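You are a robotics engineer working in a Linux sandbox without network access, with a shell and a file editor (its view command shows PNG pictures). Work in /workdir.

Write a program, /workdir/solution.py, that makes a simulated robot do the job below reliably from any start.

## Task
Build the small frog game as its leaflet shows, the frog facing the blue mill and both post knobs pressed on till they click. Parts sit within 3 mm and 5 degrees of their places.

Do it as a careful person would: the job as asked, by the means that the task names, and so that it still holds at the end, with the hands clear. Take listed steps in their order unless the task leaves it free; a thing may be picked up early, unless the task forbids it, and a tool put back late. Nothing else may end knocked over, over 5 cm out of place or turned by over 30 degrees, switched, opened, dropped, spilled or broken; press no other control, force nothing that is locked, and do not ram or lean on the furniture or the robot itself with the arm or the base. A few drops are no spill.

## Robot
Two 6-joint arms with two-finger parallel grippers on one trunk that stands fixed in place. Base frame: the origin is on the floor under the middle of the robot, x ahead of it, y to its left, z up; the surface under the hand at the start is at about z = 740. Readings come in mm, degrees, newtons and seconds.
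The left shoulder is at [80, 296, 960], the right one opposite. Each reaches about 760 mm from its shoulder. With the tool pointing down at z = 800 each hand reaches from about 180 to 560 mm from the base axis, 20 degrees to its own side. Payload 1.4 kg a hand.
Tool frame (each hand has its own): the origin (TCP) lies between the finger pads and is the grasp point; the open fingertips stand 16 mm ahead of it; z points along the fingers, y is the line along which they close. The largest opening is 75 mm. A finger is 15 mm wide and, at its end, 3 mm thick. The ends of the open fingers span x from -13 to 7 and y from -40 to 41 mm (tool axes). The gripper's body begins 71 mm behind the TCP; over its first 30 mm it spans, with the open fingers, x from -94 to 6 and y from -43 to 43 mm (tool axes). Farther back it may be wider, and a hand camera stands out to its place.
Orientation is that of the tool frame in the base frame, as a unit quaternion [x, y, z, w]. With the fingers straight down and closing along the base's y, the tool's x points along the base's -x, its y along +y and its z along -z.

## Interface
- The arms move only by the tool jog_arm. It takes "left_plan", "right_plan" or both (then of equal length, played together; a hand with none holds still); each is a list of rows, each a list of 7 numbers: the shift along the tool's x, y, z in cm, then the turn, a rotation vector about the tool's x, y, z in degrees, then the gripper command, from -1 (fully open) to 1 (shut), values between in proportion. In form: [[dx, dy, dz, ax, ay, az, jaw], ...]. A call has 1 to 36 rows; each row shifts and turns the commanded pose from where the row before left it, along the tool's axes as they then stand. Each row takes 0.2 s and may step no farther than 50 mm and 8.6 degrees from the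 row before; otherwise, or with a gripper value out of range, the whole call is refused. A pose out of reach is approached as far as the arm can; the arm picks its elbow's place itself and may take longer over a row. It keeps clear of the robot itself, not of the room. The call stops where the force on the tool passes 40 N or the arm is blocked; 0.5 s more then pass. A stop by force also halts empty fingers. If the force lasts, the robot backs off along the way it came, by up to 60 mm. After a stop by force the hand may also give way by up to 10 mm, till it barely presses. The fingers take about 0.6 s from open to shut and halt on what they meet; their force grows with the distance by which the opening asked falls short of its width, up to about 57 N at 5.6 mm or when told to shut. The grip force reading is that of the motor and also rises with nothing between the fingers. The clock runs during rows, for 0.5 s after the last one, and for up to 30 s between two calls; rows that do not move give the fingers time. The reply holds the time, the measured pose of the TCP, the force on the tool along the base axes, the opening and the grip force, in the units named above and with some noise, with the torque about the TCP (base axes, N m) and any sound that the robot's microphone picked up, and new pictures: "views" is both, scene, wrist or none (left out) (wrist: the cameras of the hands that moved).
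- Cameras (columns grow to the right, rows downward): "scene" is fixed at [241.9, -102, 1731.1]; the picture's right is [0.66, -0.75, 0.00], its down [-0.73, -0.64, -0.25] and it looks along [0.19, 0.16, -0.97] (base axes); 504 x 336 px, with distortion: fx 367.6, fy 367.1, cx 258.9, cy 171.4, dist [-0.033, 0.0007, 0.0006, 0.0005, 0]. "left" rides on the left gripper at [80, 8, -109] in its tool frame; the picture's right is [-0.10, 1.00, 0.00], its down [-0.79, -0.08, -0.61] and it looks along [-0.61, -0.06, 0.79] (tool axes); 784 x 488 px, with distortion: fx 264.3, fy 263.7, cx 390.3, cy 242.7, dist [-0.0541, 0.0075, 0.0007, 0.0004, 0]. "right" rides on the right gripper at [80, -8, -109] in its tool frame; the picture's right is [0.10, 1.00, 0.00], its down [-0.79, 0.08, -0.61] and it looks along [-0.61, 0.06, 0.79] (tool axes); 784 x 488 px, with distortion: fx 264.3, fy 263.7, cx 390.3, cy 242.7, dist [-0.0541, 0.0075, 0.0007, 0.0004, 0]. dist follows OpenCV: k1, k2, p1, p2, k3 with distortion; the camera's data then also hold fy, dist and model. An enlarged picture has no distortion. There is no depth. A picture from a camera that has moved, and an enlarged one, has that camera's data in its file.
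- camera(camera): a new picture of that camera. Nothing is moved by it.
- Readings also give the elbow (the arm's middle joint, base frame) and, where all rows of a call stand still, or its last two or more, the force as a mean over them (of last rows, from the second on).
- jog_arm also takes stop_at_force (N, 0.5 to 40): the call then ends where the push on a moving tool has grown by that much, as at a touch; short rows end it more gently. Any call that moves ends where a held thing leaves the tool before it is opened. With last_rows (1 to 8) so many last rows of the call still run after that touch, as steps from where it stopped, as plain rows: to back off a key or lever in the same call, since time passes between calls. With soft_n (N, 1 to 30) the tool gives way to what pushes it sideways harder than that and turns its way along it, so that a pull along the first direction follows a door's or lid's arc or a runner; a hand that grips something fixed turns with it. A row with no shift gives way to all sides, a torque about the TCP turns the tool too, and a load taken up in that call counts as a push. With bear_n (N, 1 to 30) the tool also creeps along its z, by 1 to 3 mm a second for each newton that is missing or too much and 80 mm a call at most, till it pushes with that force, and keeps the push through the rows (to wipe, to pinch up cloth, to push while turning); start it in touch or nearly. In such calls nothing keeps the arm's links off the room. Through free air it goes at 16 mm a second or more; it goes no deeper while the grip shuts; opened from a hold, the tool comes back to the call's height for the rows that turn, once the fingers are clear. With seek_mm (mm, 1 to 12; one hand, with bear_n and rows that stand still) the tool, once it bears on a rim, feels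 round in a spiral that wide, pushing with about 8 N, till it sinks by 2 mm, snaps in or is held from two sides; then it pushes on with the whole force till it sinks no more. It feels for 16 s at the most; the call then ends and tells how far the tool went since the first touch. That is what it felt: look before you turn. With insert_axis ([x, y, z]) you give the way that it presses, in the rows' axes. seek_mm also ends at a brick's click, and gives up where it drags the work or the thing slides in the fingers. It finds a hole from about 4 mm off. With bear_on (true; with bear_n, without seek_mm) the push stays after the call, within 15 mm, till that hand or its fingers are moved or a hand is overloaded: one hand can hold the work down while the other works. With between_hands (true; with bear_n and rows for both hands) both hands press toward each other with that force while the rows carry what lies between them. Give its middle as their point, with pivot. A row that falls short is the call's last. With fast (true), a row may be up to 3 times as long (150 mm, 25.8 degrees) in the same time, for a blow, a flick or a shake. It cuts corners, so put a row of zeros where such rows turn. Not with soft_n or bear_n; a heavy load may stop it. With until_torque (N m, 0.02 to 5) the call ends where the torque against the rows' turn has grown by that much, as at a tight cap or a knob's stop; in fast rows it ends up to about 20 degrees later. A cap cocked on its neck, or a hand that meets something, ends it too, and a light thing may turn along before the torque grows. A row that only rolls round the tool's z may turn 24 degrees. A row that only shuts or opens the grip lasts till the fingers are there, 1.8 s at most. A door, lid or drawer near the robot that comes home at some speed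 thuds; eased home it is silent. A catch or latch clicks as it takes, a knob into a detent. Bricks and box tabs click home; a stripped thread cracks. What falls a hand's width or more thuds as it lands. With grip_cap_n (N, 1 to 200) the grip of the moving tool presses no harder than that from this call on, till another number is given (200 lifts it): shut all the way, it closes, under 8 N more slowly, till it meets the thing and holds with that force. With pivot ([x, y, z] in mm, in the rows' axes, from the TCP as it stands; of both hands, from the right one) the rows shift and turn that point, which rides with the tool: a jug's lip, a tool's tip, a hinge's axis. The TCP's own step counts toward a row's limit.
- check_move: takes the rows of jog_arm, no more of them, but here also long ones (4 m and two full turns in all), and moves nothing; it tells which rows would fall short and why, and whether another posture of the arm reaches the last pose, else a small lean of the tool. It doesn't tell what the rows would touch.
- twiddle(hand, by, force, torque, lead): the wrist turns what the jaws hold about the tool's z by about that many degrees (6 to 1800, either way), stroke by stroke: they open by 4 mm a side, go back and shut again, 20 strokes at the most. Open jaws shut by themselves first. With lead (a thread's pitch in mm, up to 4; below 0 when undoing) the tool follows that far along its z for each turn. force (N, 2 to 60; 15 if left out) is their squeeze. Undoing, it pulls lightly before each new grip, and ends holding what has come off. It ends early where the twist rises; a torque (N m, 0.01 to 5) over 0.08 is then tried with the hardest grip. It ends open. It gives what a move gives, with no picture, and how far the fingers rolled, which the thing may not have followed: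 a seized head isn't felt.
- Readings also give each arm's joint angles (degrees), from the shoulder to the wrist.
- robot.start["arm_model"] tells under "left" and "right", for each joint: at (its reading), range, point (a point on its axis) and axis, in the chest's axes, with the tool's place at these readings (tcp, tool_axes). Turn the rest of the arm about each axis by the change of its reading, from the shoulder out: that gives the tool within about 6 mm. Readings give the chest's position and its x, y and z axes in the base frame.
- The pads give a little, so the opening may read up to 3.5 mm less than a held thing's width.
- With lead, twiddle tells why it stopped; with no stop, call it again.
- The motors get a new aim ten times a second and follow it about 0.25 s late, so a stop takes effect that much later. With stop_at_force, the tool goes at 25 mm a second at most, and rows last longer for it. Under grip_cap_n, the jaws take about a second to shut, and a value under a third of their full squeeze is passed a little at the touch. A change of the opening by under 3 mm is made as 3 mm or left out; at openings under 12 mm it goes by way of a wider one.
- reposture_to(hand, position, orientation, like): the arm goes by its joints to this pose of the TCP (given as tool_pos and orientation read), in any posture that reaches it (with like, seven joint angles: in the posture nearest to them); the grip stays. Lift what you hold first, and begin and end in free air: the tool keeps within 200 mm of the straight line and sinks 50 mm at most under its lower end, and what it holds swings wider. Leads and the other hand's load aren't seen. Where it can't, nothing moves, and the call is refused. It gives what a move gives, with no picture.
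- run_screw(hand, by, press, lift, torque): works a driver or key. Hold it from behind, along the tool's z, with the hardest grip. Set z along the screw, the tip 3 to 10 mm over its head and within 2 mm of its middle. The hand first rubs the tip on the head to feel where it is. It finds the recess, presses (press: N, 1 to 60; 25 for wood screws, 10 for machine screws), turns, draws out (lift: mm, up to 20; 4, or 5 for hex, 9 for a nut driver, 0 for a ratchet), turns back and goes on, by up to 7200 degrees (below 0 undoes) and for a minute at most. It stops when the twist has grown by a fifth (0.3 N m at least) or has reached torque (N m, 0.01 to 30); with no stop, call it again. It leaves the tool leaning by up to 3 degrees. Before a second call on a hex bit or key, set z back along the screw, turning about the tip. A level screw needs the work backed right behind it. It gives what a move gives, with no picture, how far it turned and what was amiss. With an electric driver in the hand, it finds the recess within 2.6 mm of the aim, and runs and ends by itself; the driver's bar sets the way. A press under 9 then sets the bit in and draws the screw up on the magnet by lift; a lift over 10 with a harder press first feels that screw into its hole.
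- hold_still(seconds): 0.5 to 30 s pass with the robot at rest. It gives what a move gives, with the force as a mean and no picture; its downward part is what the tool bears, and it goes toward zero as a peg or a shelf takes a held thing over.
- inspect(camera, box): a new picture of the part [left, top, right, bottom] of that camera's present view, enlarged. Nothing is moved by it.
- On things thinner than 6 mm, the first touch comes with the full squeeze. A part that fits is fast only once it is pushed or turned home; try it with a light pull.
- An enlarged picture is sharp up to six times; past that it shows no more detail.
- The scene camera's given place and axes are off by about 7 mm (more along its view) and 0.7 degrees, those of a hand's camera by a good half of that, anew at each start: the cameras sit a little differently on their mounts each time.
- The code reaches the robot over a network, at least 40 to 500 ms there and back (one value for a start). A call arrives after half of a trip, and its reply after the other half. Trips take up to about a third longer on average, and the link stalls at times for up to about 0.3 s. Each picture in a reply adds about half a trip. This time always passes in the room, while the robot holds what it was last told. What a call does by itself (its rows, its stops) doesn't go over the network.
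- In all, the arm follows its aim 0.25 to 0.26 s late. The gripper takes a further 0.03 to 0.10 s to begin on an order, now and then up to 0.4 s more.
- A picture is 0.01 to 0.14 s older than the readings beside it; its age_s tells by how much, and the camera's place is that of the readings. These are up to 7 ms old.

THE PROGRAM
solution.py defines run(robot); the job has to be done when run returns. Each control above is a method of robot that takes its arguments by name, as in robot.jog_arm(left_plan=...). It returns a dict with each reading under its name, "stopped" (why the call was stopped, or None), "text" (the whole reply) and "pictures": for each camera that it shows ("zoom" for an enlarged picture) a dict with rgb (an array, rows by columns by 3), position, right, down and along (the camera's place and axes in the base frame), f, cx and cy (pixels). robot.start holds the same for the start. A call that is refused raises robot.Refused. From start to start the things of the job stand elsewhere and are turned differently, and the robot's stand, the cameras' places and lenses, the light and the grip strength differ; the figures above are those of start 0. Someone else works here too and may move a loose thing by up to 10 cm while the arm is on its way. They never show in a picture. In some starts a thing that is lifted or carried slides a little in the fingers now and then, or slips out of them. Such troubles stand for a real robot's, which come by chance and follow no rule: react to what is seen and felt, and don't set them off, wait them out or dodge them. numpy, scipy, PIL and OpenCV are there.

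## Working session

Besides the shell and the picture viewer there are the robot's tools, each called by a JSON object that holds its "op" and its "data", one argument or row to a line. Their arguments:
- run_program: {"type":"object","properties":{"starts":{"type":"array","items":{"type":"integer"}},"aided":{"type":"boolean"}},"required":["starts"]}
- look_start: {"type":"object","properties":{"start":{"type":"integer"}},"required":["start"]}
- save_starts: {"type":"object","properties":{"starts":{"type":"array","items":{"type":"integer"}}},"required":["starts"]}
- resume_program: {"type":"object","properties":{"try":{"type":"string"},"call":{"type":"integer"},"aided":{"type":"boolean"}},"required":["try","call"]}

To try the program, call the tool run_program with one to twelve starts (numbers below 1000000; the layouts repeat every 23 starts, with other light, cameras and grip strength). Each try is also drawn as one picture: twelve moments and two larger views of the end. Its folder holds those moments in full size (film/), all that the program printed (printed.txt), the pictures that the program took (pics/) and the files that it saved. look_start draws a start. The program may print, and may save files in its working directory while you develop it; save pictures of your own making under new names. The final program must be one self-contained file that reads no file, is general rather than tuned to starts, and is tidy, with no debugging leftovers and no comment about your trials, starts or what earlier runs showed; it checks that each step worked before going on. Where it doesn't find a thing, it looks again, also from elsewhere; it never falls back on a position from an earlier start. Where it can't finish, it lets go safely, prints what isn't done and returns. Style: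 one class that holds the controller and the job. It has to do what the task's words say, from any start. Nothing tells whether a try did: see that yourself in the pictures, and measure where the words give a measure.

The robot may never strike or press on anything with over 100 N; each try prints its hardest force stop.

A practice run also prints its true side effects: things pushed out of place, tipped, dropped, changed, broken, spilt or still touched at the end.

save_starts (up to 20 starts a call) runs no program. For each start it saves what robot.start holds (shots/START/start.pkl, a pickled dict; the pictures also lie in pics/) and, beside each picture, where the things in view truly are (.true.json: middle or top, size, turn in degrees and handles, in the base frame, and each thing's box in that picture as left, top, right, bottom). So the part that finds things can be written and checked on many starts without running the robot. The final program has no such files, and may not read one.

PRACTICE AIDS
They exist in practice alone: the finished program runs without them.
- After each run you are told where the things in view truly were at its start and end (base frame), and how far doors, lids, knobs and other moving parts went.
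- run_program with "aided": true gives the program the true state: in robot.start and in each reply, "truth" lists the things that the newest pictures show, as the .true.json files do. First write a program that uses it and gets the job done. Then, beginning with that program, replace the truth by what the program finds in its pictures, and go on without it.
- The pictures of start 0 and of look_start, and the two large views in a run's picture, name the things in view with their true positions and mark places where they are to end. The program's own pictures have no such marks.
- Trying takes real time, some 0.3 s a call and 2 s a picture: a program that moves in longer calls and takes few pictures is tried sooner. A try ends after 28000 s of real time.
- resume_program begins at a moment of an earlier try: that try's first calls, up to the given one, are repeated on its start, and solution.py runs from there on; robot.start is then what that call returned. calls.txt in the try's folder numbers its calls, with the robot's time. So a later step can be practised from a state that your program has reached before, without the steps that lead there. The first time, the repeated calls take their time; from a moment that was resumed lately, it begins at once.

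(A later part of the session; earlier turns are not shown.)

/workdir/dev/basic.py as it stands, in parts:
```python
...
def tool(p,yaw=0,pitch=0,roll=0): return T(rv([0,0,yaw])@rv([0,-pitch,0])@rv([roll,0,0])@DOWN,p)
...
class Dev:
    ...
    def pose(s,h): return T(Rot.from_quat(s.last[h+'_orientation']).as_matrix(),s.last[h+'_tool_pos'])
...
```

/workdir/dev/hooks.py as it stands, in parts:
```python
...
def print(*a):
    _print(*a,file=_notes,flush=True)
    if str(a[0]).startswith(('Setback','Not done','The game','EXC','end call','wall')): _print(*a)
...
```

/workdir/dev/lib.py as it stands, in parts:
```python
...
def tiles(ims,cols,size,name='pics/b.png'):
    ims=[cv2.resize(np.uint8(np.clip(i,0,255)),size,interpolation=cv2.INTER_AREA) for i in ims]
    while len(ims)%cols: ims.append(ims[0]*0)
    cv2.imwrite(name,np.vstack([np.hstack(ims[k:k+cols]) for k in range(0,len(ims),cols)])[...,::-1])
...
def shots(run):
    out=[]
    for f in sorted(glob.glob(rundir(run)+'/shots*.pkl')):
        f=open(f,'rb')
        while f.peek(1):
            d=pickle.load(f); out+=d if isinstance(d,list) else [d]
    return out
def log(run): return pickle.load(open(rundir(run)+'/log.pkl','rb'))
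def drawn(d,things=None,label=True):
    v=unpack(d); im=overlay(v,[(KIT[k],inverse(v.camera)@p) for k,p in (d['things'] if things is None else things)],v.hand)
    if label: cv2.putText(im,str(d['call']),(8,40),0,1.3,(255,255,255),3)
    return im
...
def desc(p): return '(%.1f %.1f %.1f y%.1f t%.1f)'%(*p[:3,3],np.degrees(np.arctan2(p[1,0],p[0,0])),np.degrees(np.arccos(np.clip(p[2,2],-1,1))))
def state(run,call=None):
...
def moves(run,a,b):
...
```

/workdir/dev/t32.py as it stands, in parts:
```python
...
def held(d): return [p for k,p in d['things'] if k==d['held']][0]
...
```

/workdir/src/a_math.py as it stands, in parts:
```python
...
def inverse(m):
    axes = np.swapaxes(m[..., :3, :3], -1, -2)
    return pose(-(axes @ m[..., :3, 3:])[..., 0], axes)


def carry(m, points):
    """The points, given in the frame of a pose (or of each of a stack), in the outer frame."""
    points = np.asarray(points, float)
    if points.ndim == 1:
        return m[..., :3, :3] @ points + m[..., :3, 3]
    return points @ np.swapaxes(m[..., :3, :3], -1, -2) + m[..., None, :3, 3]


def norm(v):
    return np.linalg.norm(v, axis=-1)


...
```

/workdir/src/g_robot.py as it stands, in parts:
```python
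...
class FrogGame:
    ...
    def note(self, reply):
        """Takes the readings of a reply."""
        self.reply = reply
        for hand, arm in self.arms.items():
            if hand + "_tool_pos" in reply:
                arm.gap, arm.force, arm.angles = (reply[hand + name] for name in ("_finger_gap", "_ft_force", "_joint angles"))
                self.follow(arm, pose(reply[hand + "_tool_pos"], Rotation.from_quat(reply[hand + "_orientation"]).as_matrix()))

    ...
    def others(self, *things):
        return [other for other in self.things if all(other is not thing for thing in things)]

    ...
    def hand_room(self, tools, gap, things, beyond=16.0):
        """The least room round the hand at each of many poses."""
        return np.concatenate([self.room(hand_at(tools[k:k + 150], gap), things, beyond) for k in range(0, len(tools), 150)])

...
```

{"op": "run_program", "data": {
  "starts": [103,114,92,95,102,105,110,113]
}}

```text
start 103: the program ran to its end; ended at 1329 s after 612 calls; force stops 0; side effects: none; picture: runs/041_start103/film.png
truly, at the start (base frame, mm): small frog game base middle [505.0, 20.0, 818.0], turned -90.0 degrees; brass frog middle [504.0, -232.0, 764.0], turned 14.0 degrees; blue mill middle [646.0, -91.0, 753.0], turned -65.0 degrees; yellow bridge middle [432.0, -254.0, 760.0], turned -83.0 degrees; sloping side board middle [552.0, 197.0, 785.0], turned -2.0 degrees; yellow bridge middle [316.0, -121.0, 760.0], turned 106.0 degrees; sloping side board middle [553.0, 235.0, 785.0], turned -2.0 degrees; lettered back board middle [554.0, 273.0, 794.0], turned -2.0 degrees; top rail middle [371.0, 20.0, 746.0], turned -92.0 degrees; yellow sun middle [588.0, -135.0, 752.0], turned 7.0 degrees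; post knob middle [324.0, -23.0, 753.0], turned 60.0 degrees; post knob middle [467.0, 341.0, 753.0], turned 172.0 degrees; brass follower middle [390.0, 600.0, 745.0], turned -90.0 degrees; piston wing nut middle [480.0, 570.0, 751.0], turned -90.0 degrees; peg holder middle [465.0, -160.0, 752.0], turned -90.0 degrees; piston spacer middle [390.0, 700.0, 752.0], turned -90.0 degrees
truly, at the end (base frame, mm): small frog game base middle [444.0, 19.0, 818.0], turned -90.0 degrees; brass frog middle [470.0, 19.0, 797.0], turned -90.0 degrees; blue mill middle [395.0, 18.0, 807.0], turned 90.0 degrees; yellow bridge middle [395.0, -39.0, 794.0], turned -90.0 degrees; sloping side board middle [446.0, 117.0, 820.0], turned 0.0 degrees; yellow bridge middle [395.0, 76.0, 794.0], turned 90.0 degrees; sloping side board middle [445.0, -80.0, 820.0], turned 0.0 degrees; lettered back board middle [529.0, 17.0, 829.0], turned -90.0 degrees; top rail middle [528.0, 18.0, 881.0], turned 90.0 degrees; yellow sun middle [528.0, 18.0, 903.0], turned 91.0 degrees; post knob middle [528.0, -80.0, 901.0], turned 95.0 degrees; post knob middle [529.0, 118.0, 901.0], turned -157.0 degrees; peg holder middle [465.0, -160.0, 752.0], turned -90.0 degrees; brass follower middle [390.0, 600.0, 745.0], turned -90.0 degrees; board holder middle [553.0, 235.0, 754.0], turned -1.0 degrees; piston wing nut middle [480.0, 570.0, 751.0], turned -90.0 degrees
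Setback: no hand can get at the sun
Setback: the sun cannot be got at as it seems to lie
Setback: the sun does not lie as it seemed to
Setback: the sun is not where it was
The game is built.
end call 612 t=1329 cpu=401
wall 1876 mem 703

start 114: the program ran to its end; ended at 1023 s after 585 calls; force stops 0; side effects: none; picture: runs/041_start114/film.png
truly, at the start (base frame, mm): small frog game base middle [455.0, -130.0, 818.0], turned -90.0 degrees; brass frog middle [444.0, -407.0, 764.0], turned -41.0 degrees; blue mill middle [574.0, -336.0, 753.0], turned 107.0 degrees; yellow bridge middle [329.0, -190.0, 746.0], turned 70.0 degrees; sloping side board middle [368.0, 22.0, 785.0], turned 9.0 degrees; yellow bridge middle [581.0, -228.0, 760.0], turned 76.0 degrees; sloping side board middle [362.0, 60.0, 785.0], turned 9.0 degrees; lettered back board middle [357.0, 98.0, 794.0], turned 9.0 degrees; top rail middle [293.0, -133.0, 746.0], turned -96.0 degrees; yellow sun middle [558.0, -405.0, 766.0], turned 65.0 degrees; post knob middle [530.0, 145.0, 753.0], turned 156.0 degrees; post knob middle [590.0, -48.0, 753.0], turned 11.0 degrees; board holder middle [362.0, 60.0, 754.0], turned 9.0 degrees; peg holder middle [415.0, -310.0, 752.0], turned -90.0 degrees
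truly, at the end (base frame, mm): small frog game base middle [430.0, -131.0, 818.0], turned -91.0 degrees; brass frog middle [456.0, -132.0, 797.0], turned -91.0 degrees; blue mill middle [381.0, -131.0, 807.0], turned 89.0 degrees; yellow bridge middle [382.0, -73.0, 794.0], turned -91.0 degrees; sloping side board middle [430.0, -230.0, 820.0], turned -1.0 degrees; yellow bridge middle [380.0, -188.0, 794.0], turned 89.0 degrees; sloping side board middle [433.0, -32.0, 820.0], turned -1.0 degrees; lettered back board middle [514.0, -131.0, 829.0], turned 89.0 degrees; top rail middle [514.0, -132.0, 881.0], turned 89.0 degrees; yellow sun middle [514.0, -131.0, 903.0], turned 89.0 degrees; post knob middle [516.0, -33.0, 901.0], turned 139.0 degrees; post knob middle [513.0, -231.0, 901.0], turned -137.0 degrees; brass follower middle [340.0, 450.0, 745.0], turned -90.0 degrees; peg holder middle [415.0, -310.0, 752.0], turned -90.0 degrees; piston wing nut middle [430.0, 420.0, 751.0], turned -90.0 degrees; scrap tray middle [550.0, 420.0, 753.0], turned -90.0 degrees
Setback: the base has been moved
The game is built.
end call 585 t=1023 cpu=321
wall 1627 mem 382

start 92: the program ran to its end; ended at 1283 s after 713 calls; force stops 0; side effects: none; picture: runs/041_start92/film.png
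truly, at the start (base frame, mm): small frog game base middle [455.0, 20.0, 818.0], turned -90.0 degrees; brass frog middle [477.0, -213.0, 765.0], turned -116.0 degrees; blue mill middle [301.0, -242.0, 753.0], turned -146.0 degrees; yellow bridge middle [335.0, 41.0, 763.0], turned 122.0 degrees; sloping side board middle [452.0, 225.0, 785.0], turned 7.0 degrees; yellow bridge middle [617.0, -80.0, 760.0], turned 89.0 degrees; sloping side board middle [447.0, 263.0, 785.0], turned 7.0 degrees; lettered back board middle [442.0, 301.0, 794.0], turned 7.0 degrees; top rail middle [298.0, 69.0, 746.0], turned -87.0 degrees; yellow sun middle [593.0, 33.0, 766.0], turned -24.0 degrees; post knob middle [584.0, 109.0, 753.0], turned 119.0 degrees; post knob middle [355.0, 161.0, 753.0], turned 141.0 degrees; peg holder middle [449.0, -150.0, 752.0], turned -83.0 degrees; board holder middle [447.0, 263.0, 754.0], turned 7.0 degrees
truly, at the end (base frame, mm): small frog game base middle [399.0, 25.0, 818.0], turned -95.0 degrees; brass frog middle [424.0, 23.0, 797.0], turned -95.0 degrees; blue mill middle [349.0, 27.0, 807.0], turned -95.0 degrees; yellow bridge middle [354.0, 86.0, 794.0], turned -95.0 degrees; sloping side board middle [408.0, 123.0, 820.0], turned -5.0 degrees; yellow bridge middle [345.0, -29.0, 794.0], turned 85.0 degrees; sloping side board middle [392.0, -74.0, 820.0], turned -4.0 degrees; lettered back board middle [482.0, 17.0, 829.0], turned -94.0 degrees; top rail middle [483.0, 17.0, 881.0], turned -95.0 degrees; yellow sun middle [484.0, 17.0, 903.0], turned -94.0 degrees; post knob middle [475.0, -81.0, 901.0], turned 127.0 degrees; post knob middle [490.0, 117.0, 901.0], turned -69.0 degrees; board holder middle [447.0, 265.0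, 754.0], turned 6.0 degrees; peg holder middle [450.0, -145.0, 752.0], turned -84.0 degrees; piston wing nut middle [430.0, 570.0, 751.0], turned -90.0 degrees; scrap tray middle [550.0, 570.0, 753.0], turned -90.0 degrees
Setback: the left arm does not reach
Setback: the rail is not where it was
The game is built.
end call 713 t=1283 cpu=410
wall 1951 mem 420

start 95: the program ran to its end; ended at 1168 s after 474 calls; force stops 0; side effects: none; picture: runs/041_start95/film.png
truly, at the start (base frame, mm): small frog game base middle [476.0, -19.0, 818.0], turned 88.0 degrees; brass frog middle [473.0, -264.0, 762.0], turned -93.0 degrees; blue mill middle [392.0, -312.0, 753.0], turned -128.0 degrees; yellow bridge middle [273.0, -290.0, 760.0], turned -71.0 degrees; sloping side board middle [444.0, 178.0, 785.0], turned 14.0 degrees; yellow bridge middle [586.0, -271.0, 760.0], turned 97.0 degrees; sloping side board middle [435.0, 215.0, 785.0], turned 14.0 degrees; lettered back board middle [425.0, 252.0, 794.0], turned 14.0 degrees; top rail middle [283.0, -11.0, 746.0], turned -88.0 degrees; yellow sun middle [335.0, -96.0, 766.0], turned -57.0 degrees; post knob middle [297.0, 131.0, 753.0], turned -172.0 degrees; post knob middle [578.0, 172.0, 753.0], turned -64.0 degrees; brass follower middle [340.0, 550.0, 745.0], turned -90.0 degrees; piston wing nut middle [430.0, 520.0, 751.0], turned -90.0 degrees; piston spacer middle [340.0, 650.0, 752.0], turned -90.0 degrees; peg holder middle [429.0, -210.0, 752.0], turned -89.0 degrees
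truly, at the end (base frame, mm): small frog game base middle [476.0, -18.0, 818.0], turned 88.0 degrees; brass frog middle [451.0, -18.0, 797.0], turned 89.0 degrees; blue mill middle [526.0, -21.0, 807.0], turned -92.0 degrees; yellow bridge middle [524.0, -78.0, 794.0], turned -92.0 degrees; sloping side board middle [527.0, 202.0, 751.0], turned -76.0 degrees; yellow bridge middle [527.0, 39.0, 794.0], turned 88.0 degrees; sloping side board middle [473.0, -117.0, 820.0], turned 178.0 degrees; lettered back board middle [425.0, 253.0, 794.0], turned 14.0 degrees; top rail middle [283.0, -11.0, 746.0], turned -88.0 degrees; yellow sun middle [335.0, -96.0, 766.0], turned -57.0 degrees; post knob middle [297.0, 131.0, 753.0], turned -172.0 degrees; post knob middle [583.0, 172.0, 753.0], turned -62.0 degrees; board holder middle [434.0, 216.0, 754.0], turned 14.0 degrees; peg holder middle [429.0, -210.0, 752.0], turned -89.0 degrees; piston wing nut middle [430.0, 520.0, 751.0], turned -90.0 degrees; scrap tray middle [550.0, 520.0, 753.0], turned -90.0 degrees
Setback: no clear way for the left arm
Setback: the mill is not where it was
Setback: no clear way for the left arm
Setback: no clear way for the left arm
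Setback: no clear way for the left arm
Setback: no clear way for the left arm
Setback: the side board is not where it was
Setback: the side board cannot be got at as it seems to lie
Setback: no hand can get at the side board
Setback: no hand can get at the side board
Setback: the side board cannot be got at as it seems to lie
Setback: no hand can get at the side board
Setback: no hand can get at the side board
Setback: the side board cannot be got at as it seems to lie
Setback: no hand can get at the side board
Setback: no hand can get at the side board
Setback: the side board cannot be got at as it seems to lie
Setback: no hand can get at the side board
Not done: side board, back board, rail, knob, knob, sun
end call 474 t=1168 cpu=418
wall 1530 mem 370

start 102: the program ran to its end; ended at 1203 s after 528 calls; force stops 0; side effects: none; picture: runs/041_start102/film.png
truly, at the start (base frame, mm): small frog game base middle [451.0, -151.0, 818.0], turned 180.0 degrees; brass frog middle [280.0, -380.0, 764.0], turned 0.0 degrees; blue mill middle [607.0, -268.0, 753.0], turned -114.0 degrees; yellow bridge middle [550.0, -356.0, 760.0], turned -119.0 degrees; sloping side board middle [472.0, 44.0, 785.0], turned -16.0 degrees; yellow bridge middle [266.0, -296.0, 760.0], turned -74.0 degrees; sloping side board middle [483.0, 80.0, 785.0], turned -16.0 degrees; lettered back board middle [493.0, 117.0, 794.0], turned -16.0 degrees; top rail middle [303.0, -130.0, 746.0], turned -92.0 degrees; yellow sun middle [390.0, -406.0, 766.0], turned -134.0 degrees; post knob middle [342.0, 60.0, 753.0], turned 132.0 degrees; post knob middle [378.0, 205.0, 753.0], turned -3.0 degrees; peg holder middle [432.0, -303.0, 752.0], turned -91.0 degrees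; board holder middle [483.0, 80.0, 754.0], turned -16.0 degrees
truly, at the end (base frame, mm): small frog game base middle [451.0, -151.0, 818.0], turned 180.0 degrees; brass frog middle [451.0, -176.0, 797.0], turned 180.0 degrees; blue mill middle [452.0, -101.0, 807.0], turned 0.0 degrees; yellow bridge middle [393.0, -102.0, 794.0], turned 0.0 degrees; sloping side board middle [352.0, -151.0, 820.0], turned -90.0 degrees; yellow bridge middle [509.0, -102.0, 794.0], turned 180.0 degrees; sloping side board middle [550.0, -150.0, 820.0], turned -90.0 degrees; lettered back board middle [450.0, -235.0, 829.0], turned 180.0 degrees; top rail middle [452.0, -235.0, 881.0], turned 180.0 degrees; yellow sun middle [452.0, -235.0, 903.0], turned 180.0 degrees; post knob middle [352.0, -235.0, 901.0], turned -48.0 degrees; post knob middle [550.0, -235.0, 901.0], turned -80.0 degrees; peg holder middle [432.0, -303.0, 752.0], turned -91.0 degrees; piston wing nut middle [430.0, 420.0, 751.0], turned -90.0 degrees; scrap tray middle [550.0, 420.0, 753.0], turned -90.0 degrees; board holder middle [483.0, 81.0, 754.0], turned -16.0 degrees
Setback: the back board is not where it was
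The game is built.
end call 528 t=1203 cpu=278
wall 1551 mem 304

start 105: the program ran to its end; ended at 906 s after 512 calls; force stops 0; side effects: none; picture: runs/041_start105/film.png
truly, at the start (base frame, mm): small frog game base middle [455.0, 20.0, 818.0], turned -90.0 degrees; brass frog middle [443.0, -230.0, 764.0], turned -100.0 degrees; blue mill middle [602.0, 8.0, 753.0], turned 105.0 degrees; yellow bridge middle [523.0, -189.0, 765.0], turned -107.0 degrees; sloping side board middle [503.0, 172.0, 785.0], turned 5.0 degrees; yellow bridge middle [606.0, -231.0, 760.0], turned -144.0 degrees; sloping side board middle [500.0, 210.0, 785.0], turned 5.0 degrees; lettered back board middle [496.0, 248.0, 794.0], turned 5.0 degrees; top rail middle [310.0, 51.0, 746.0], turned -85.0 degrees; yellow sun middle [354.0, -234.0, 766.0], turned 104.0 degrees; post knob middle [517.0, 324.0, 753.0], turned -25.0 degrees; post knob middle [431.0, 312.0, 753.0], turned 17.0 degrees; peg holder middle [415.0, -145.0, 752.0], turned -90.0 degrees; board holder middle [500.0, 210.0, 754.0], turned 5.0 degrees
truly, at the end (base frame, mm): small frog game base middle [455.0, 20.0, 818.0], turned -90.0 degrees; brass frog middle [480.0, 20.0, 797.0], turned -90.0 degrees; blue mill middle [405.0, 20.0, 807.0], turned 90.0 degrees; yellow bridge middle [405.0, -38.0, 794.0], turned -91.0 degrees; sloping side board middle [456.0, -79.0, 820.0], turned 0.0 degrees; yellow bridge middle [405.0, 78.0, 794.0], turned -90.0 degrees; sloping side board middle [456.0, 119.0, 820.0], turned 0.0 degrees; lettered back board middle [539.0, 18.0, 829.0], turned -90.0 degrees; top rail middle [539.0, 19.0, 881.0], turned -90.0 degrees; yellow sun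 middle [539.0, 18.0, 903.0], turned 90.0 degrees; post knob middle [539.0, -79.0, 901.0], turned 2.0 degrees; post knob middle [539.0, 119.0, 901.0], turned -18.0 degrees; peg holder middle [415.0, -145.0, 752.0], turned -90.0 degrees; board holder middle [499.0, 213.0, 754.0], turned 4.0 degrees; scrap tray middle [550.0, 570.0, 753.0], turned -90.0 degrees
Setback: the knob is not where it was
The game is built.
end call 512 t=906 cpu=269
wall 1483 mem 295

start 110: the program ran to its end; ended at 1391 s after 720 calls; force stops 0; side effects: none; picture: runs/041_start110/film.png
truly, at the start (base frame, mm): small frog game base middle [555.0, 20.0, 818.0], turned -90.0 degrees; brass frog middle [552.0, -201.0, 764.0], turned -124.0 degrees; blue mill middle [652.0, -219.0, 753.0], turned -89.0 degrees; yellow bridge middle [434.0, 36.0, 746.0], turned -92.0 degrees; sloping side board middle [556.0, 192.0, 785.0], turned 17.0 degrees; yellow bridge middle [416.0, -241.0, 760.0], turned -113.0 degrees; sloping side board middle [545.0, 228.0, 785.0], turned 17.0 degrees; lettered back board middle [534.0, 264.0, 794.0], turned 17.0 degrees; top rail middle [400.0, 42.0, 746.0], turned -90.0 degrees; yellow sun middle [702.0, -15.0, 766.0], turned -155.0 degrees; post knob middle [406.0, 330.0, 753.0], turned 95.0 degrees; post knob middle [401.0, 279.0, 753.0], turned 126.0 degrees; peg holder middle [533.0, -140.0, 752.0], turned -91.0 degrees; board holder middle [545.0, 228.0, 754.0], turned 17.0 degrees
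truly, at the end (base frame, mm): small frog game base middle [472.0, 16.0, 818.0], turned -89.0 degrees; brass frog middle [497.0, 17.0, 797.0], turned -89.0 degrees; blue mill middle [422.0, 16.0, 807.0], turned 91.0 degrees; yellow bridge middle [422.0, 74.0, 794.0], turned 91.0 degrees; sloping side board middle [471.0, 115.0, 820.0], turned 1.0 degrees; yellow bridge middle [423.0, -42.0, 794.0], turned -89.0 degrees; sloping side board middle [472.0, -83.0, 820.0], turned 1.0 degrees; lettered back board middle [555.0, 16.0, 829.0], turned -89.0 degrees; top rail middle [556.0, 18.0, 881.0], turned -89.0 degrees; yellow sun middle [557.0, 18.0, 903.0], turned -89.0 degrees; post knob middle [555.0, 116.0, 901.0], turned -168.0 degrees; post knob middle [557.0, -82.0, 901.0], turned 150.0 degrees; board holder middle [544.0, 230.0, 754.0], turned 16.0 degrees; brass follower middle [440.0, 600.0, 745.0], turned -90.0 degrees; peg holder middle [533.0, -140.0, 752.0], turned -91.0 degrees; piston wing nut middle [530.0, 570.0, 751.0], turned -90.0 degrees
Setback: the bridge is not where it was
The game is built.
end call 720 t=1391 cpu=388
wall 1945 mem 544

start 113: the program ran to its end; ended at 1802 s after 880 calls; force stops 0; side effects: none; picture: runs/041_start113/film.png
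truly, at the start (base frame, mm): small frog game base middle [451.0, -34.0, 818.0], turned -80.0 degrees; brass frog middle [357.0, -282.0, 759.0], turned -31.0 degrees; blue mill middle [571.0, -265.0, 753.0], turned -67.0 degrees; yellow bridge middle [223.0, 21.0, 760.0], turned 72.0 degrees; sloping side board middle [391.0, 168.0, 785.0], turned -13.0 degrees; yellow bridge middle [241.0, -38.0, 763.0], turned 176.0 degrees; sloping side board middle [399.0, 205.0, 785.0], turned -13.0 degrees; lettered back board middle [408.0, 242.0, 794.0], turned -13.0 degrees; top rail middle [298.0, 0.0, 746.0], turned -86.0 degrees; yellow sun middle [286.0, -273.0, 766.0], turned -49.0 degrees; post knob middle [239.0, 189.0, 753.0], turned 58.0 degrees; post knob middle [263.0, 254.0, 753.0], turned -117.0 degrees; peg holder middle [365.0, -210.0, 752.0], turned -90.0 degrees; board holder middle [399.0, 205.0, 754.0], turned -13.0 degrees; frog game leaflet middle [700.0, 19.0, 873.0], turned -97.0 degrees; piston wing nut middle [380.0, 520.0, 751.0], turned -90.0 degrees
truly, at the end (base frame, mm): small frog game base middle [470.0, -19.0, 818.0], turned -89.0 degrees; brass frog middle [496.0, -19.0, 797.0], turned -89.0 degrees; blue mill middle [421.0, -21.0, 807.0], turned -89.0 degrees; yellow bridge middle [420.0, 38.0, 794.0], turned 91.0 degrees; sloping side board middle [470.0, 80.0, 820.0], turned 1.0 degrees; yellow bridge middle [421.0, -77.0, 794.0], turned 90.0 degrees; sloping side board middle [472.0, -118.0, 820.0], turned 1.0 degrees; lettered back board middle [555.0, -18.0, 829.0], turned -89.0 degrees; top rail middle [554.0, -18.0, 881.0], turned 91.0 degrees; yellow sun middle [554.0, -18.0, 903.0], turned -90.0 degrees; post knob middle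 [555.0, -117.0, 901.0], turned -10.0 degrees; post knob middle [553.0, 81.0, 901.0], turned 41.0 degrees; peg holder middle [365.0, -210.0, 752.0], turned -90.0 degrees; board holder middle [399.0, 205.0, 754.0], turned -13.0 degrees
Setback: the frog is not where it was
Setback: the frog is not where it was
Setback: the frog is not where it was
Setback: the frog is not where it was
Setback: the side board does not go into its place
Setback: the base has been moved
Setback: the left arm does not reach
Setback: the back board is not where it was
The game is built.
end call 880 t=1802 cpu=447
wall 2603 mem 378
```

```bash
cd /workdir && sed -n '/PICK mill/,/cannot be got/p' runs/041_start95/notes.txt | grep -v "^pull\|^  wiggle\|^  press\|^entered\|^lowered" | cut -c1-170 | grep -v "bridge"; ls runs/041_start95
```

```text
== call 102 t=264 cpu=110 PICK mill left w2 d9 sq1 c2.1 tilt 48 from (403 -306 753 y-126 t90) to 0
confirm mill 0.79 0.8 462 [ 2.  -2.8 -1.4  0.6 -0.   0.5]
Setback: no clear way for the left arm
   (call 107)
== call 107 t=281 cpu=116 PICK mill left w2 d9 sq1 c2.6 tilt 47 from (405 -309 752 y-126 t90) to 0
confirm mill 0.81 0.81 461 [-0.6 -0.5 -0.3  0.   0.1 -0.1]
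confirm mill 0.76 0.72 929 [-0.5  0.9 -0.2  0.  -0.  -0. ]
confirm mill 0.53 0.18 1379 [-0.9 -0.6  1.  -0.  -0.   0. ]
Setback: the mill is not where it was
   (call 118)
  -- search, call 118
Setback: no clear way for the left arm
   (call 118)
  -- search, call 118
Setback: no clear way for the left arm
   (call 118)
  -- search, call 118
Setback: no clear way for the left arm
   (call 118)
  -- search, call 118
Setback: no clear way for the left arm
   (call 122)
  -- search, call 122
spot mill 0.78 [ 388. -296.  751.]
== call 135 t=357 cpu=140 PICK mill right w54 d9 sq1 c2.7 tilt 28 from (388 -296 766 y57 t180) to 0
confirm mill 0.73 0.72 525 [-0.1  0.2  1.1 -0.1  0.6  0. ]
confirm mill 0.6 0.53 912 [ 1.7 -0.5 -0.9 -0.3  0.1 -0.4]
confirm mill 0.59 0.56 1366 [ 0.2 -0.2 -0.1  0.  -0.2  0.1]
gripped mill 54.0 52.6 1.8
  in hand 0.7 471 [ 2.   1.6  0.3 -0.3 -0.6 -0.5] 1
  -- put, call 147
  in hand 0.79 468 [ 0.2 -0.  -0.9 -0.2  0.4  0. ] 1
  in hand 0.75 469 [-0.1  0.   0.1 -0.1 -0.  -0.3] 1
hover mill [-2.8  0.4 17.6 -0.3 -0.1  0.1] 2.9
sits mill True 0.5 444 [ 0.2 -1.1  0.3  0.1 19.  -0.3]
  in hand 0.79 240 [-1.  -0.2 -0.6 -1.7  0.9  0.3] 1
  -- put, call 176
  in hand 0.77 276 [-0.   0.6  1.1 -0.5 -2.7 -1.3] 1
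  in hand 0.76 281 [ 1.1 -0.3 -2.3  0.1  0.1  0.1] 1
  in hand 0.64 485 [ 2.4 -0.1 -0.  -0.4 -1.1 -0.4] 1
  -- put, call 205
  in hand 0.68 485 [ 0.1  0.6 -0.1 -0.2 -0.1  0.1] 1
down 0.5 1.5 [-1.0, -1.7, 1.9]
down -2.0 0.5 [-1.8, -2.8, 2.0]
down -4.5 0.5 [-0.3, 0.2, 1.4]
  in hand 0.75 376 [-0.   0.4 -0.5  1.  -0.1 -0.6] 1
  -- put, call 232
  in hand 0.55 375 [ 0.1 -0.   0.6 -0.1  0.2  0.1] 1
  in hand 0.54 376 [-0.   0.   0.1 -0.   0.  -0.1] 1
== call 249 t=549 cpu=191 PICK side board left w8 d4 sq1 c6.4 tilt 1 from (420 231 750 y16 t1) to (328 68 740 y-90 t0)
confirm side board 0.84 0.84 198 [ 1.6  0.4  0.6  0.2 -0.2  0.1]
confirm side board 0.89 0.87 396 [ 2.   0.4 -0.8  0.2 -0.5  0.1]
gripped side board 8.0 7.0 1.6
  unslot 1.5 0.9 144 9
  in hand 0.71 177 [-0.9 -0.1 -0.2 -0.1 -0.4  0.2] 1
  -- put, call 260
  in hand 0.44 177 [ 0.7 -0.6  0.5  0.3  0.1  0.1] 1
down 0.5 0.5 [-1.3, 1.2, 0.4]
down -2.0 -1.2 [-0.6, 0.2, 2.0]
down -4.5 -1.3 [0.6, 0.6, 4.4]
confirm side board 0.48 0.49 198 [-0.6 -0.3 -0.1 -0.1 -0.1 -0.2]
== call 272 t=596 cpu=201 PICK side board right w8 d4 sq1 c0.5 tilt 8 from (331 39 740 y-94 t0) to 1
confirm side board 0.7 0.7 264 [-2.6  3.4  0.   0.2  0.2  0.2]
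confirm side board 0.78 0.75 548 [ 0.1  0.2 -1.2  0.5  0.1 -0. ]
gripped side board 8.0 7.0 1.1
  in hand 0.81 211 [-0.6  0.6 -0.1  0.3 -0.4  0.2] 1
  -- put, call 283
  in hand 0.74 212 [ 0.2 -0.2 -0.5 -0.3  0.1  0.1] 1
watch 0.56 [ 372.2  103.8 1112.2]
  in hand 0.64 356 [ 1.7 -0.  -1.4  0.2  0.5 -0.3] 2
hover side board [14.4  1.5 45.6 -0.1 -0.2  0.5] 14.53
  in hand 0.66 256 [-0.1 -0.4  0.   1.4 -0.1 -0.6] 2
hover side board [-0.5 -2.9 35.1 -1.6 -0.2  0.3] 3.28
sits side board True 0.63 294 [-1.2 -0.4  0.3 -1.7 -0.4  0.4]
== call 303 t=660 cpu=215 PICK side board left w8 d4 sq1 c6.6 tilt 1 from (430 194 750 y16 t1) to (540 224 740 y-117 t0)
confirm side board 0.66 0.66 198 [ 0.6 -0.   0.9  0.  -0.1 -0.1]
confirm side board 0.73 0.76 396 [ 0.5 -0.2  0.3 -0.1 -0.1 -0. ]
gripped side board 8.0 7.0 1.4
  unslot 1.5 0.5 67 8
  in hand 0.56 174 [-3.4 -0.2 -0.   0.8 -0.6  0.6] 1
  -- put, call 315
  in hand 0.45 176 [ 2.8 -0.8  0.1  2.4 -0.6  0.6] 1
down 0.5 2.1 [7.3, -1.5, -0.4]
confirm side board 0.15 0.13 198 [10.4 -4.5  3.3 -2.2 -2.5 -1.4]
Setback: the side board is not where it was
   (call 325)
  -- search, call 325
slotted side board 0.02 219 [28.1 -3.9 -0.  -0.2 -0.  -0.5]
slotted side board 0.03 202 [24.2 19.5  0.4  0.2 -0.2  0.8]
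spot side board 0.57 [514. 209. 752.]
Setback: the side board cannot be got at as it seems to lie
calls.txt
film
film.png
log.pkl
notes.txt
pics
printed.txt
shots0.pkl
shots1.pkl
solution.py
state_071.pkl
state_084.pkl
state_102.pkl
state_107.pkl
state_118.pkl
state_122.pkl
state_135.pkl
state_147.pkl
state_163.pkl
state_176.pkl
state_191.pkl
state_205.pkl
state_218.pkl
state_232.pkl
state_249.pkl
state_260.pkl
state_272.pkl
state_283.pkl
state_303.pkl
state_315.pkl
state_325.pkl
state_337.pkl
state_398.pkl
state_410.pkl
state_422.pkl
```

View /workdir/runs/041_start95/film.png

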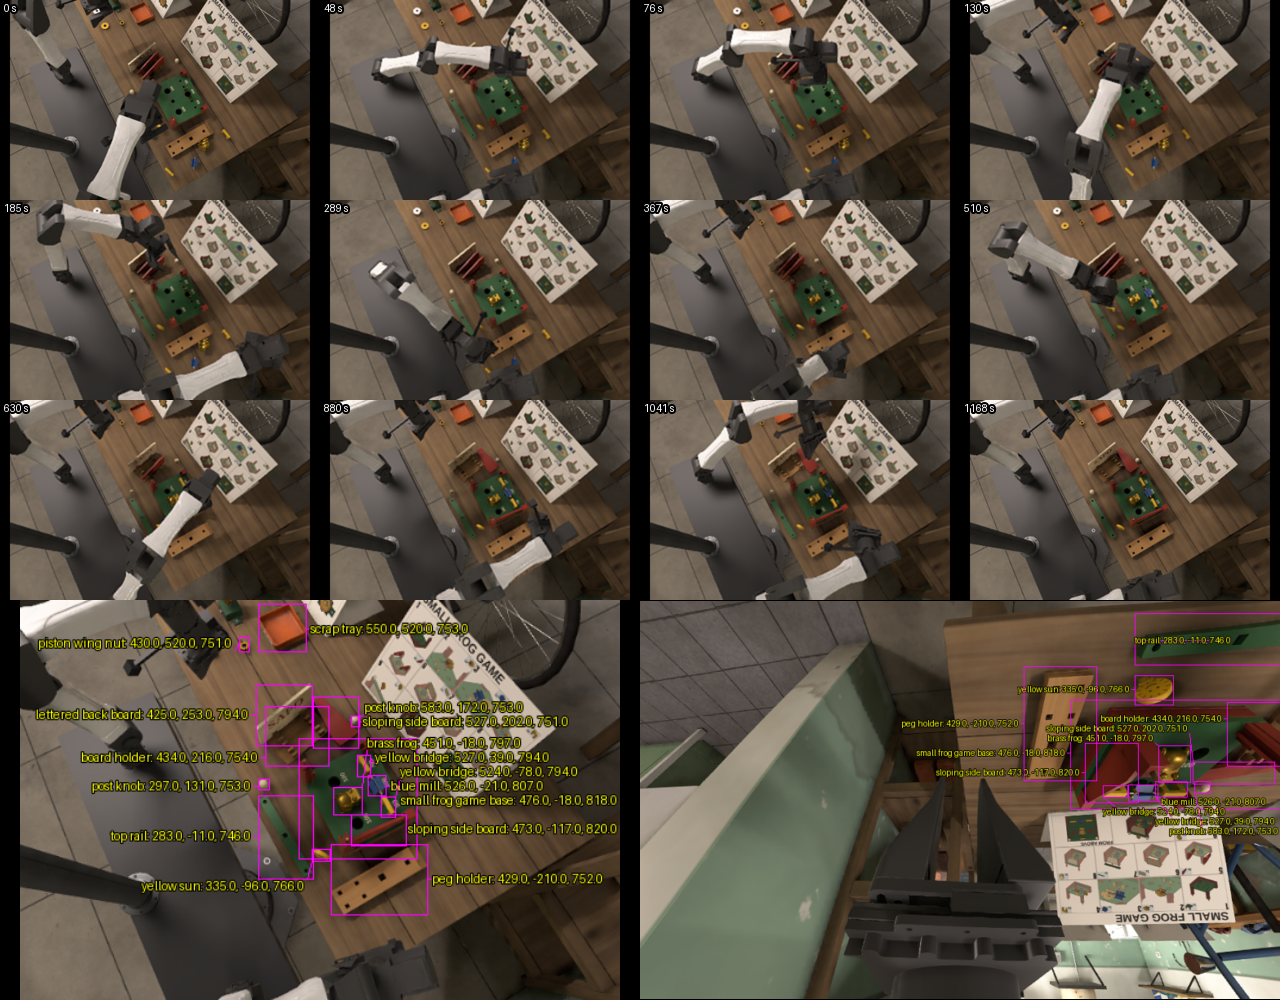

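```bash
cd /workdir && export OMP_NUM_THREADS=1 && python3 - <<'E'
exec(open('/workdir/dev/lib.py').read())
np.set_printoptions(precision=1)
S=shots('041_start95')
tiles([drawn(d) for d in S if 314<=d['call']<=325 or d['call'] in (265,272)],3,(640,398))
moves('041_start95',315,326)
g=state('041_start95',315); a=g.arms['left']; st,L=log('041_start95')
for i in range(318,325):
    n,k,o,aim=L[i]
    if 'left_tool_pos' in o:
        g.note(o); print(i+1,desc(a.held.pose),a.held.pose[2,:3]*57.3,a.gap,o.get('heard'),carry(a.held.pose,[(-72,0,0),(72,0,0)])[:,2], [(t.kind,g.hand_room(g.tool(a)[None],a.gap,[t]).round(1)) for t in g.others(a.held) if g.hand_room(g.tool(a)[None],a.gap,[t])<15])
print(inverse(a.grip))
E
```

```text
316 l 26 [-17.4  57.4  36.9  82.5  -1.   63.2] d [ -4.   14.6 -29.1  14.5  -2.3  89.7] aim- [ 0.1 -1.   0.8 -0.8 -0.1  0.2] [7.5, -2.6, -0.8] 
318 l 3 [-17.2  59.7  38.   78.9  -0.8  63.8] d [ 0.3  2.3  1.1 -3.6  0.2  0.7] aim- [ 0.5  0.5  0.7 -0.8  0.3  0.2] [-1.4, 0.6, 0.0] 
320 l 5 [-18.2  58.9  44.2  71.8  -2.6  62. ] d [-1.  -0.8  6.2 -7.1 -1.9 -1.8] aim- [ 0.   0.2  0.7 -0.7 -0.2 -0. ] [3.9, -1.7, 0.3] 
321 l 1 [-18.1  58.9  44.7  71.1  -2.7  62. ] d [ 0.1 -0.   0.5 -0.6 -0.1 -0. ] aim- [-0.1 -1.2  1.  -1.  -0.1  0. ] [0.9, -0.3, -0.4] 
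322 l 1 [-18.1  58.9  44.8  70.6  -2.7  62. ] d [ 0.   0.   0.1 -0.5  0.   0. ] aim- [-0.1 -1.   1.1 -0.9 -0.2  0. ] [7.3, -1.5, -0.4] 
323 l 2 [-18.1  58.7  45.4  70.2  -2.7  62.1] d [-0.  -0.2  0.6 -0.4 -0.   0. ] aim- [-0.1 -0.8  0.5 -0.5 -0.1 -0. ] [4.1, -2.6, -1.0] 
324 l 4 [-18.1  56.9  42.2  75.2  -2.7  62.1] d [ 0.  -1.8 -3.2  5.   0.   0. ] aim- [-0.1 -1.1  0.  -0.2 -0.2 -0.2] [-1.4, 0.7, -1.8] 
326 l 9 [ -9.3  25.   75.9  37.  -12.6  59.6] d [  8.8 -31.9  33.7 -38.3  -9.9  -2.5] aim- [ 0.5 -0.9  0.7 -1.  -0.2 -0.3] [0.5, -0.6, -0.1] 
320 (529.2 224.7 745.2 y-78.5 t2.3) [-0.9  2.1 57.3] 7.0 None [746.4 744.1] []
321 (529.7 225.4 743.2 y-78.4 t2.4) [-0.9  2.2 57.2] 7.0 None [744.3 742.1] []
322 (531.4 225.0 742.2 y-78.4 t2.6) [-0.7  2.5 57.2] 7.0 None [743.1 741.4] []
323 (530.6 225.0 741.4 y-78.5 t2.6) [-0.7  2.5 57.2] 24.1 None [742.3 740.6] []
324 (530.0 225.0 770.0 y-78.5 t2.6) [-0.7  2.5 57.2] 24.1 None [770.9 769.2] []
[[-1.  -0.  -0.  11.8]
 [-0.   1.   0.  -0.6]
 [ 0.   0.  -1.  52.9]
 [ 0.   0.   0.   1. ]]
```

View /workdir/pics/b.png

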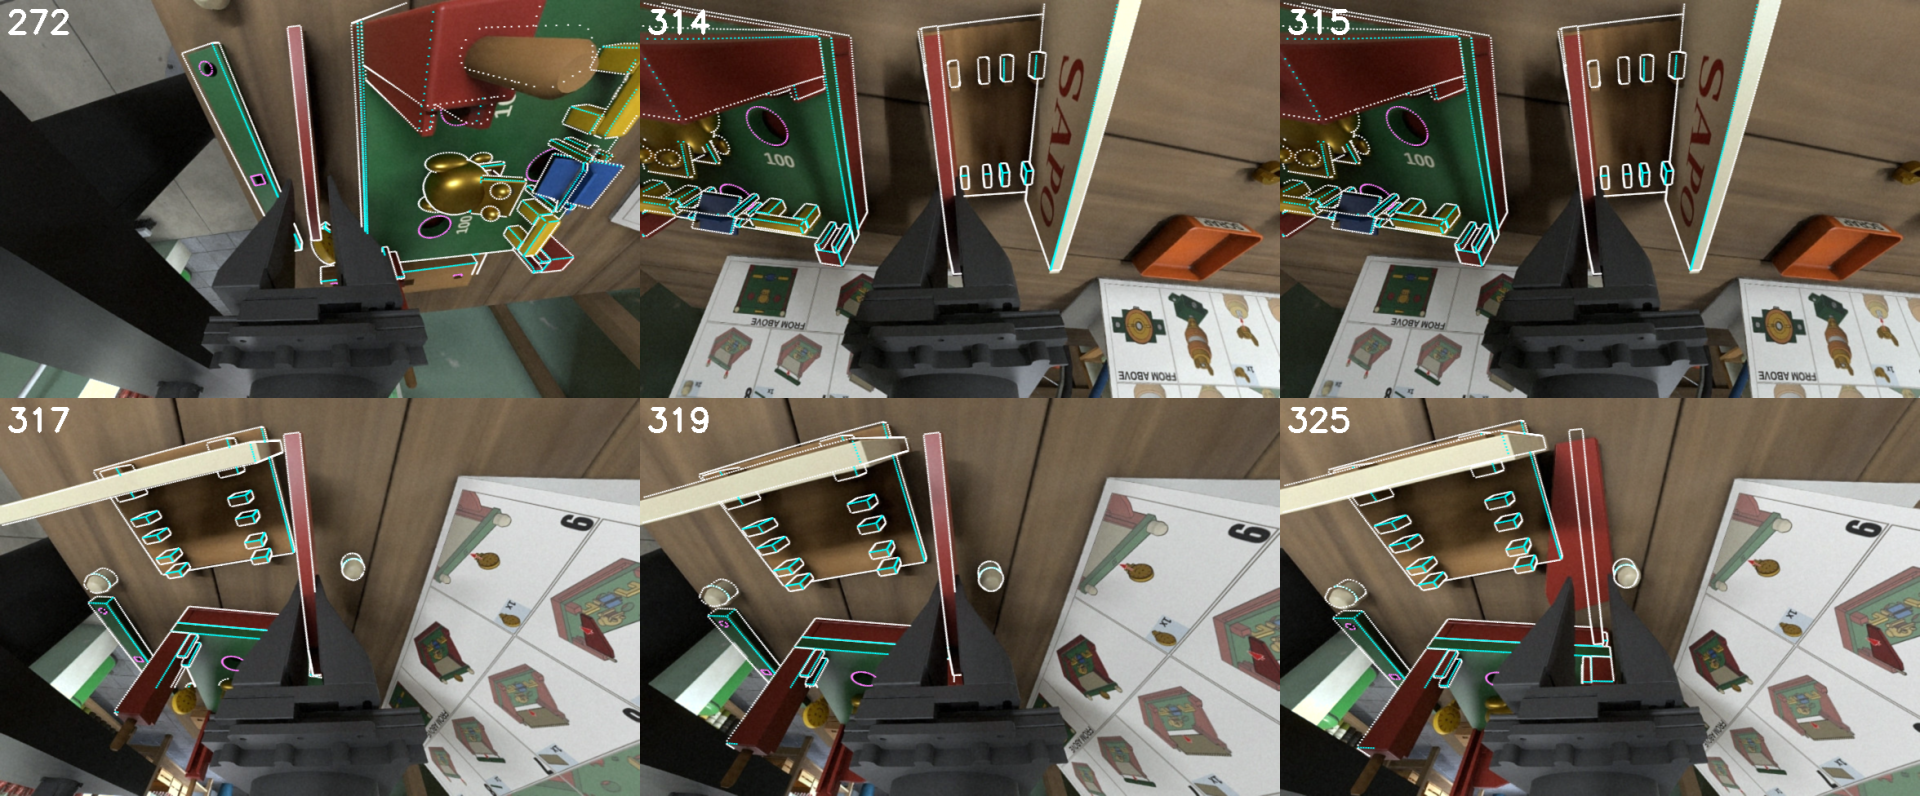

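```bash
cd /workdir && export OMP_NUM_THREADS=1 && python3 - <<'E'
exec(open('/workdir/dev/lib.py').read())
np.set_printoptions(precision=1)
for d in sorted(glob.glob('runs/04[01]_start*')):
    S=shots(d[5:]); out=[]
    H=[s for s in S if s['held']=='side board']
    for s,n in zip(H,H[1:]+[None]):
        if n is None or n['call']-s['call']>12:
            tool=s['camera']@inverse(s['mount'])
            at=min((inverse(tool)@p for k,p in s['things'] if k=='side board'),key=lambda a:norm(a[:3,3]))
            y=at[:3,1]*np.sign(at[1,1]); two=any(q['arm']!=s['arm'] and abs(q['call']-s['call'])<=1 for q in S)
            out.append('%s%s(%.1f %.1f)'%(s['arm'][0],'2' if two else '1',57.3*y[2],57.3*y[0]))
    print(d[5:],*out)
E
grep -h -A12 "PICK side board.*to (\|PICK back board.*to (" runs/03[6-9]*/notes.txt runs/04*/notes.txt | grep "^down\|^confirm.*board\|Setback" | grep -A1 "^down" | cut -c1-70 | tr '\n' ';' | sed 's/--;/\n/g' | cut -c1-250
```

```text
040_start68 r2(0.5 0.2) r2(-0.3 0.2)
040_start71 l2(-0.2 -0.2) l2(-2.4 -0.2)
040_start74 l2(-0.1 -0.3) r2(1.9 0.7)
040_start77 l2(-0.3 0.2) l2(-0.3 -0.1)
040_start80 l2(-0.3 -0.2) l2(-0.4 -0.4)
040_start81 l2(-0.2 0.1) r1(0.5 -0.2) l1(-0.1 -0.0) r2(-0.2 -0.0)
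040_start84 l2(-0.6 0.0) r2(1.8 0.1)
040_start91 r2(0.6 -0.3) r2(-3.3 -0.0) r2(-5.6 -2.3) r2(-8.5 -6.1) r2(-5.8 -5.8) r2(-3.7 -7.7) r2(-4.4 -6.0) r2(-3.9 -4.8) r1(-4.1 -3.5)
041_start102 l2(1.8 -0.0) l1(-0.1 0.1) r2(1.8 0.4)
041_start103 l2(-1.5 -0.2) l2(-1.5 -1.0)
041_start105 l2(0.1 -0.3) l2(-1.7 -0.5)
041_start110 l2(-1.4 -0.3) l2(-2.1 -1.1)
041_start113 l2(3.4 -0.4) l1(3.4 -0.3) l2(3.2 0.1) l1(4.6 -0.7) l2(0.2 0.4) l2(-1.7 -0.4)
041_start114 r2(1.2 -0.3) r2(1.2 -0.4)
041_start92 l2(-0.2 -0.5) l2(-1.3 -0.8)
041_start95 l1(-0.2 0.0) r2(0.2 0.3) l1(0.6 -0.4)
down 0.5 -0.1 [-0.8, 1.3, 2.4];down -2.0 -0.6 [-2.9, 1.4, 0.9];down -4.5 -0.8 [-0.3, -0.2, 5.1];confirm side board 0.73 256 [-1.3  0.9  0.1 -0.3 -0.1 -0. ];
down 0.5 -0.1 [-1.1, 1.3, 2.0];down -2.0 -0.1 [-1.4, 0.2, 2.3];confirm back board 0.82 251 [ 0.4  0.3  0.1 -0.1  0.1  0. ];
down 0.5 1.6 [1.5, -0.3, 2.3];down -2.0 1.1 [0.2, -0.5, 2.3];confirm side board 0.91 167 [-2.9 -3.7 -1.7 -1.1  0.6  0.5];
down 0.5 1.7 [-0.9, 0.7, 1.3];down -2.0 -0.7 [1.9, 0.7, 0.6];down -4.5 -2.4 [0.1, -0.2, 2.1];down -7.0 -2.6 [-0.4, 1.3, 3.2];confirm side board 0.84 256 [-0.7  0.1  0.8 -0.3 -0.3 -0.2];
down 0.5 0.0 [0.9, 0.0, 2.5];down -2.0 -0.1 [-0.7, 0.6, 3.6];confirm back board 0.9 277 [-0.1  0.2  1.1 -0.2 -0.5  0.1];
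down 0.5 -0.0 [0.5, -0.2, 0.2];down -2.0 -2.6 [-0.3, 0.6, 0.9];down -4.5 -3.9 [-0.2, 0.4, 2.3];down -7.0 -4.0 [1.6, -1.0, 1.3];confirm side board 0.69 256 [-3.6  1.2 -2.4  0.7  0.9  0.1];
down 0.5 1.0 [-0.7, -0.7, 0.3];down -2.0 -1.4 [-0.9, 0.7, 0.8];down -4.5 -1.5 [0.8, 0.1, 3.9];confirm side board 0.6 256 [ 2.1  5.9 -2.   1.4 -0.7  0.3];
down 0.5 1.0 [1.1, -0.8, 1.0];down -2.0 -0.2 [-1.3, -1.5, 2.0];down -4.5 -0.2 [-0.9, -2.8, 2.9];confirm side board 0.56 248 [ 0.4 -0.4 -2.6 -1.  -0.2  0.1];
down 0.5 -0.1 [-3.5, 3.2, 0.0];down -2.0 -1.7 [0.9, -2.0, 5.1];down -4.5 -1.9 [1.4, -1.4, 4.6];confirm side board 0.86 0.86 256 [-1.   0.1  1.  -0.3 -0.3 -0.2];
down 0.5 -0.2 [-0.2, 1.3, 0.9];down -2.0 -0.4 [-0.9, 1.7, 4.6];confirm side board 0.8 0.8 256 [ 0.2 -0.2  0.  -0.4  0.   0.1];
down 0.5 0.6 [-2.1, 1.2, 4.0];down -2.0 0.4 [-1.4, 0.4, 4.5];confirm side board 0.97 0.97 185 [-0.8 -0.1  0.9  0.   0.1  0. ];
down 0.5 0.1 [-0.4, -0.4, 1.5];down -2.0 -1.8 [0.6, -0.2, 1.4];down -4.5 -1.9 [-0.6, 2.9, 5.1];confirm side board 0.78 0.79 236 [-0.  -0.6  0.5 -0.3  0.2 -0.2];
down 0.5 2.0 [-0.2, 2.5, 0.9];down -2.0 0.9 [-1.7, 2.3, -0.3];down -4.5 0.8 [3.0, -4.0, 1.9];confirm back board 0.24 0.24 254 [-2.7  0.1  0.5  0.1  0.   2.5];
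down 0.5 -0.4 [-0.1, 0.7, 0.7];down -2.0 -1.4 [-0.8, 0.1, 1.0];down -4.5 -1.6 [0.3, -0.4, 2.5];confirm back board 0.88 0.88 235 [ 0.3 -0.9 -0.6 -0.3 -0.5  0. ];
down 0.5 0.5 [-1.3, 1.2, 0.4];down -2.0 -1.2 [-0.6, 0.2, 2.0];down -4.5 -1.3 [0.6, 0.6, 4.4];confirm side board 0.48 0.49 198 [-0.6 -0.3 -0.1 -0.1 -0.1 -0.2];
down 0.5 2.1 [7.3, -1.5, -0.4];confirm side board 0.15 0.13 198 [10.4 -4.5  3.3 -2.2 -2.5 -1.4];
```

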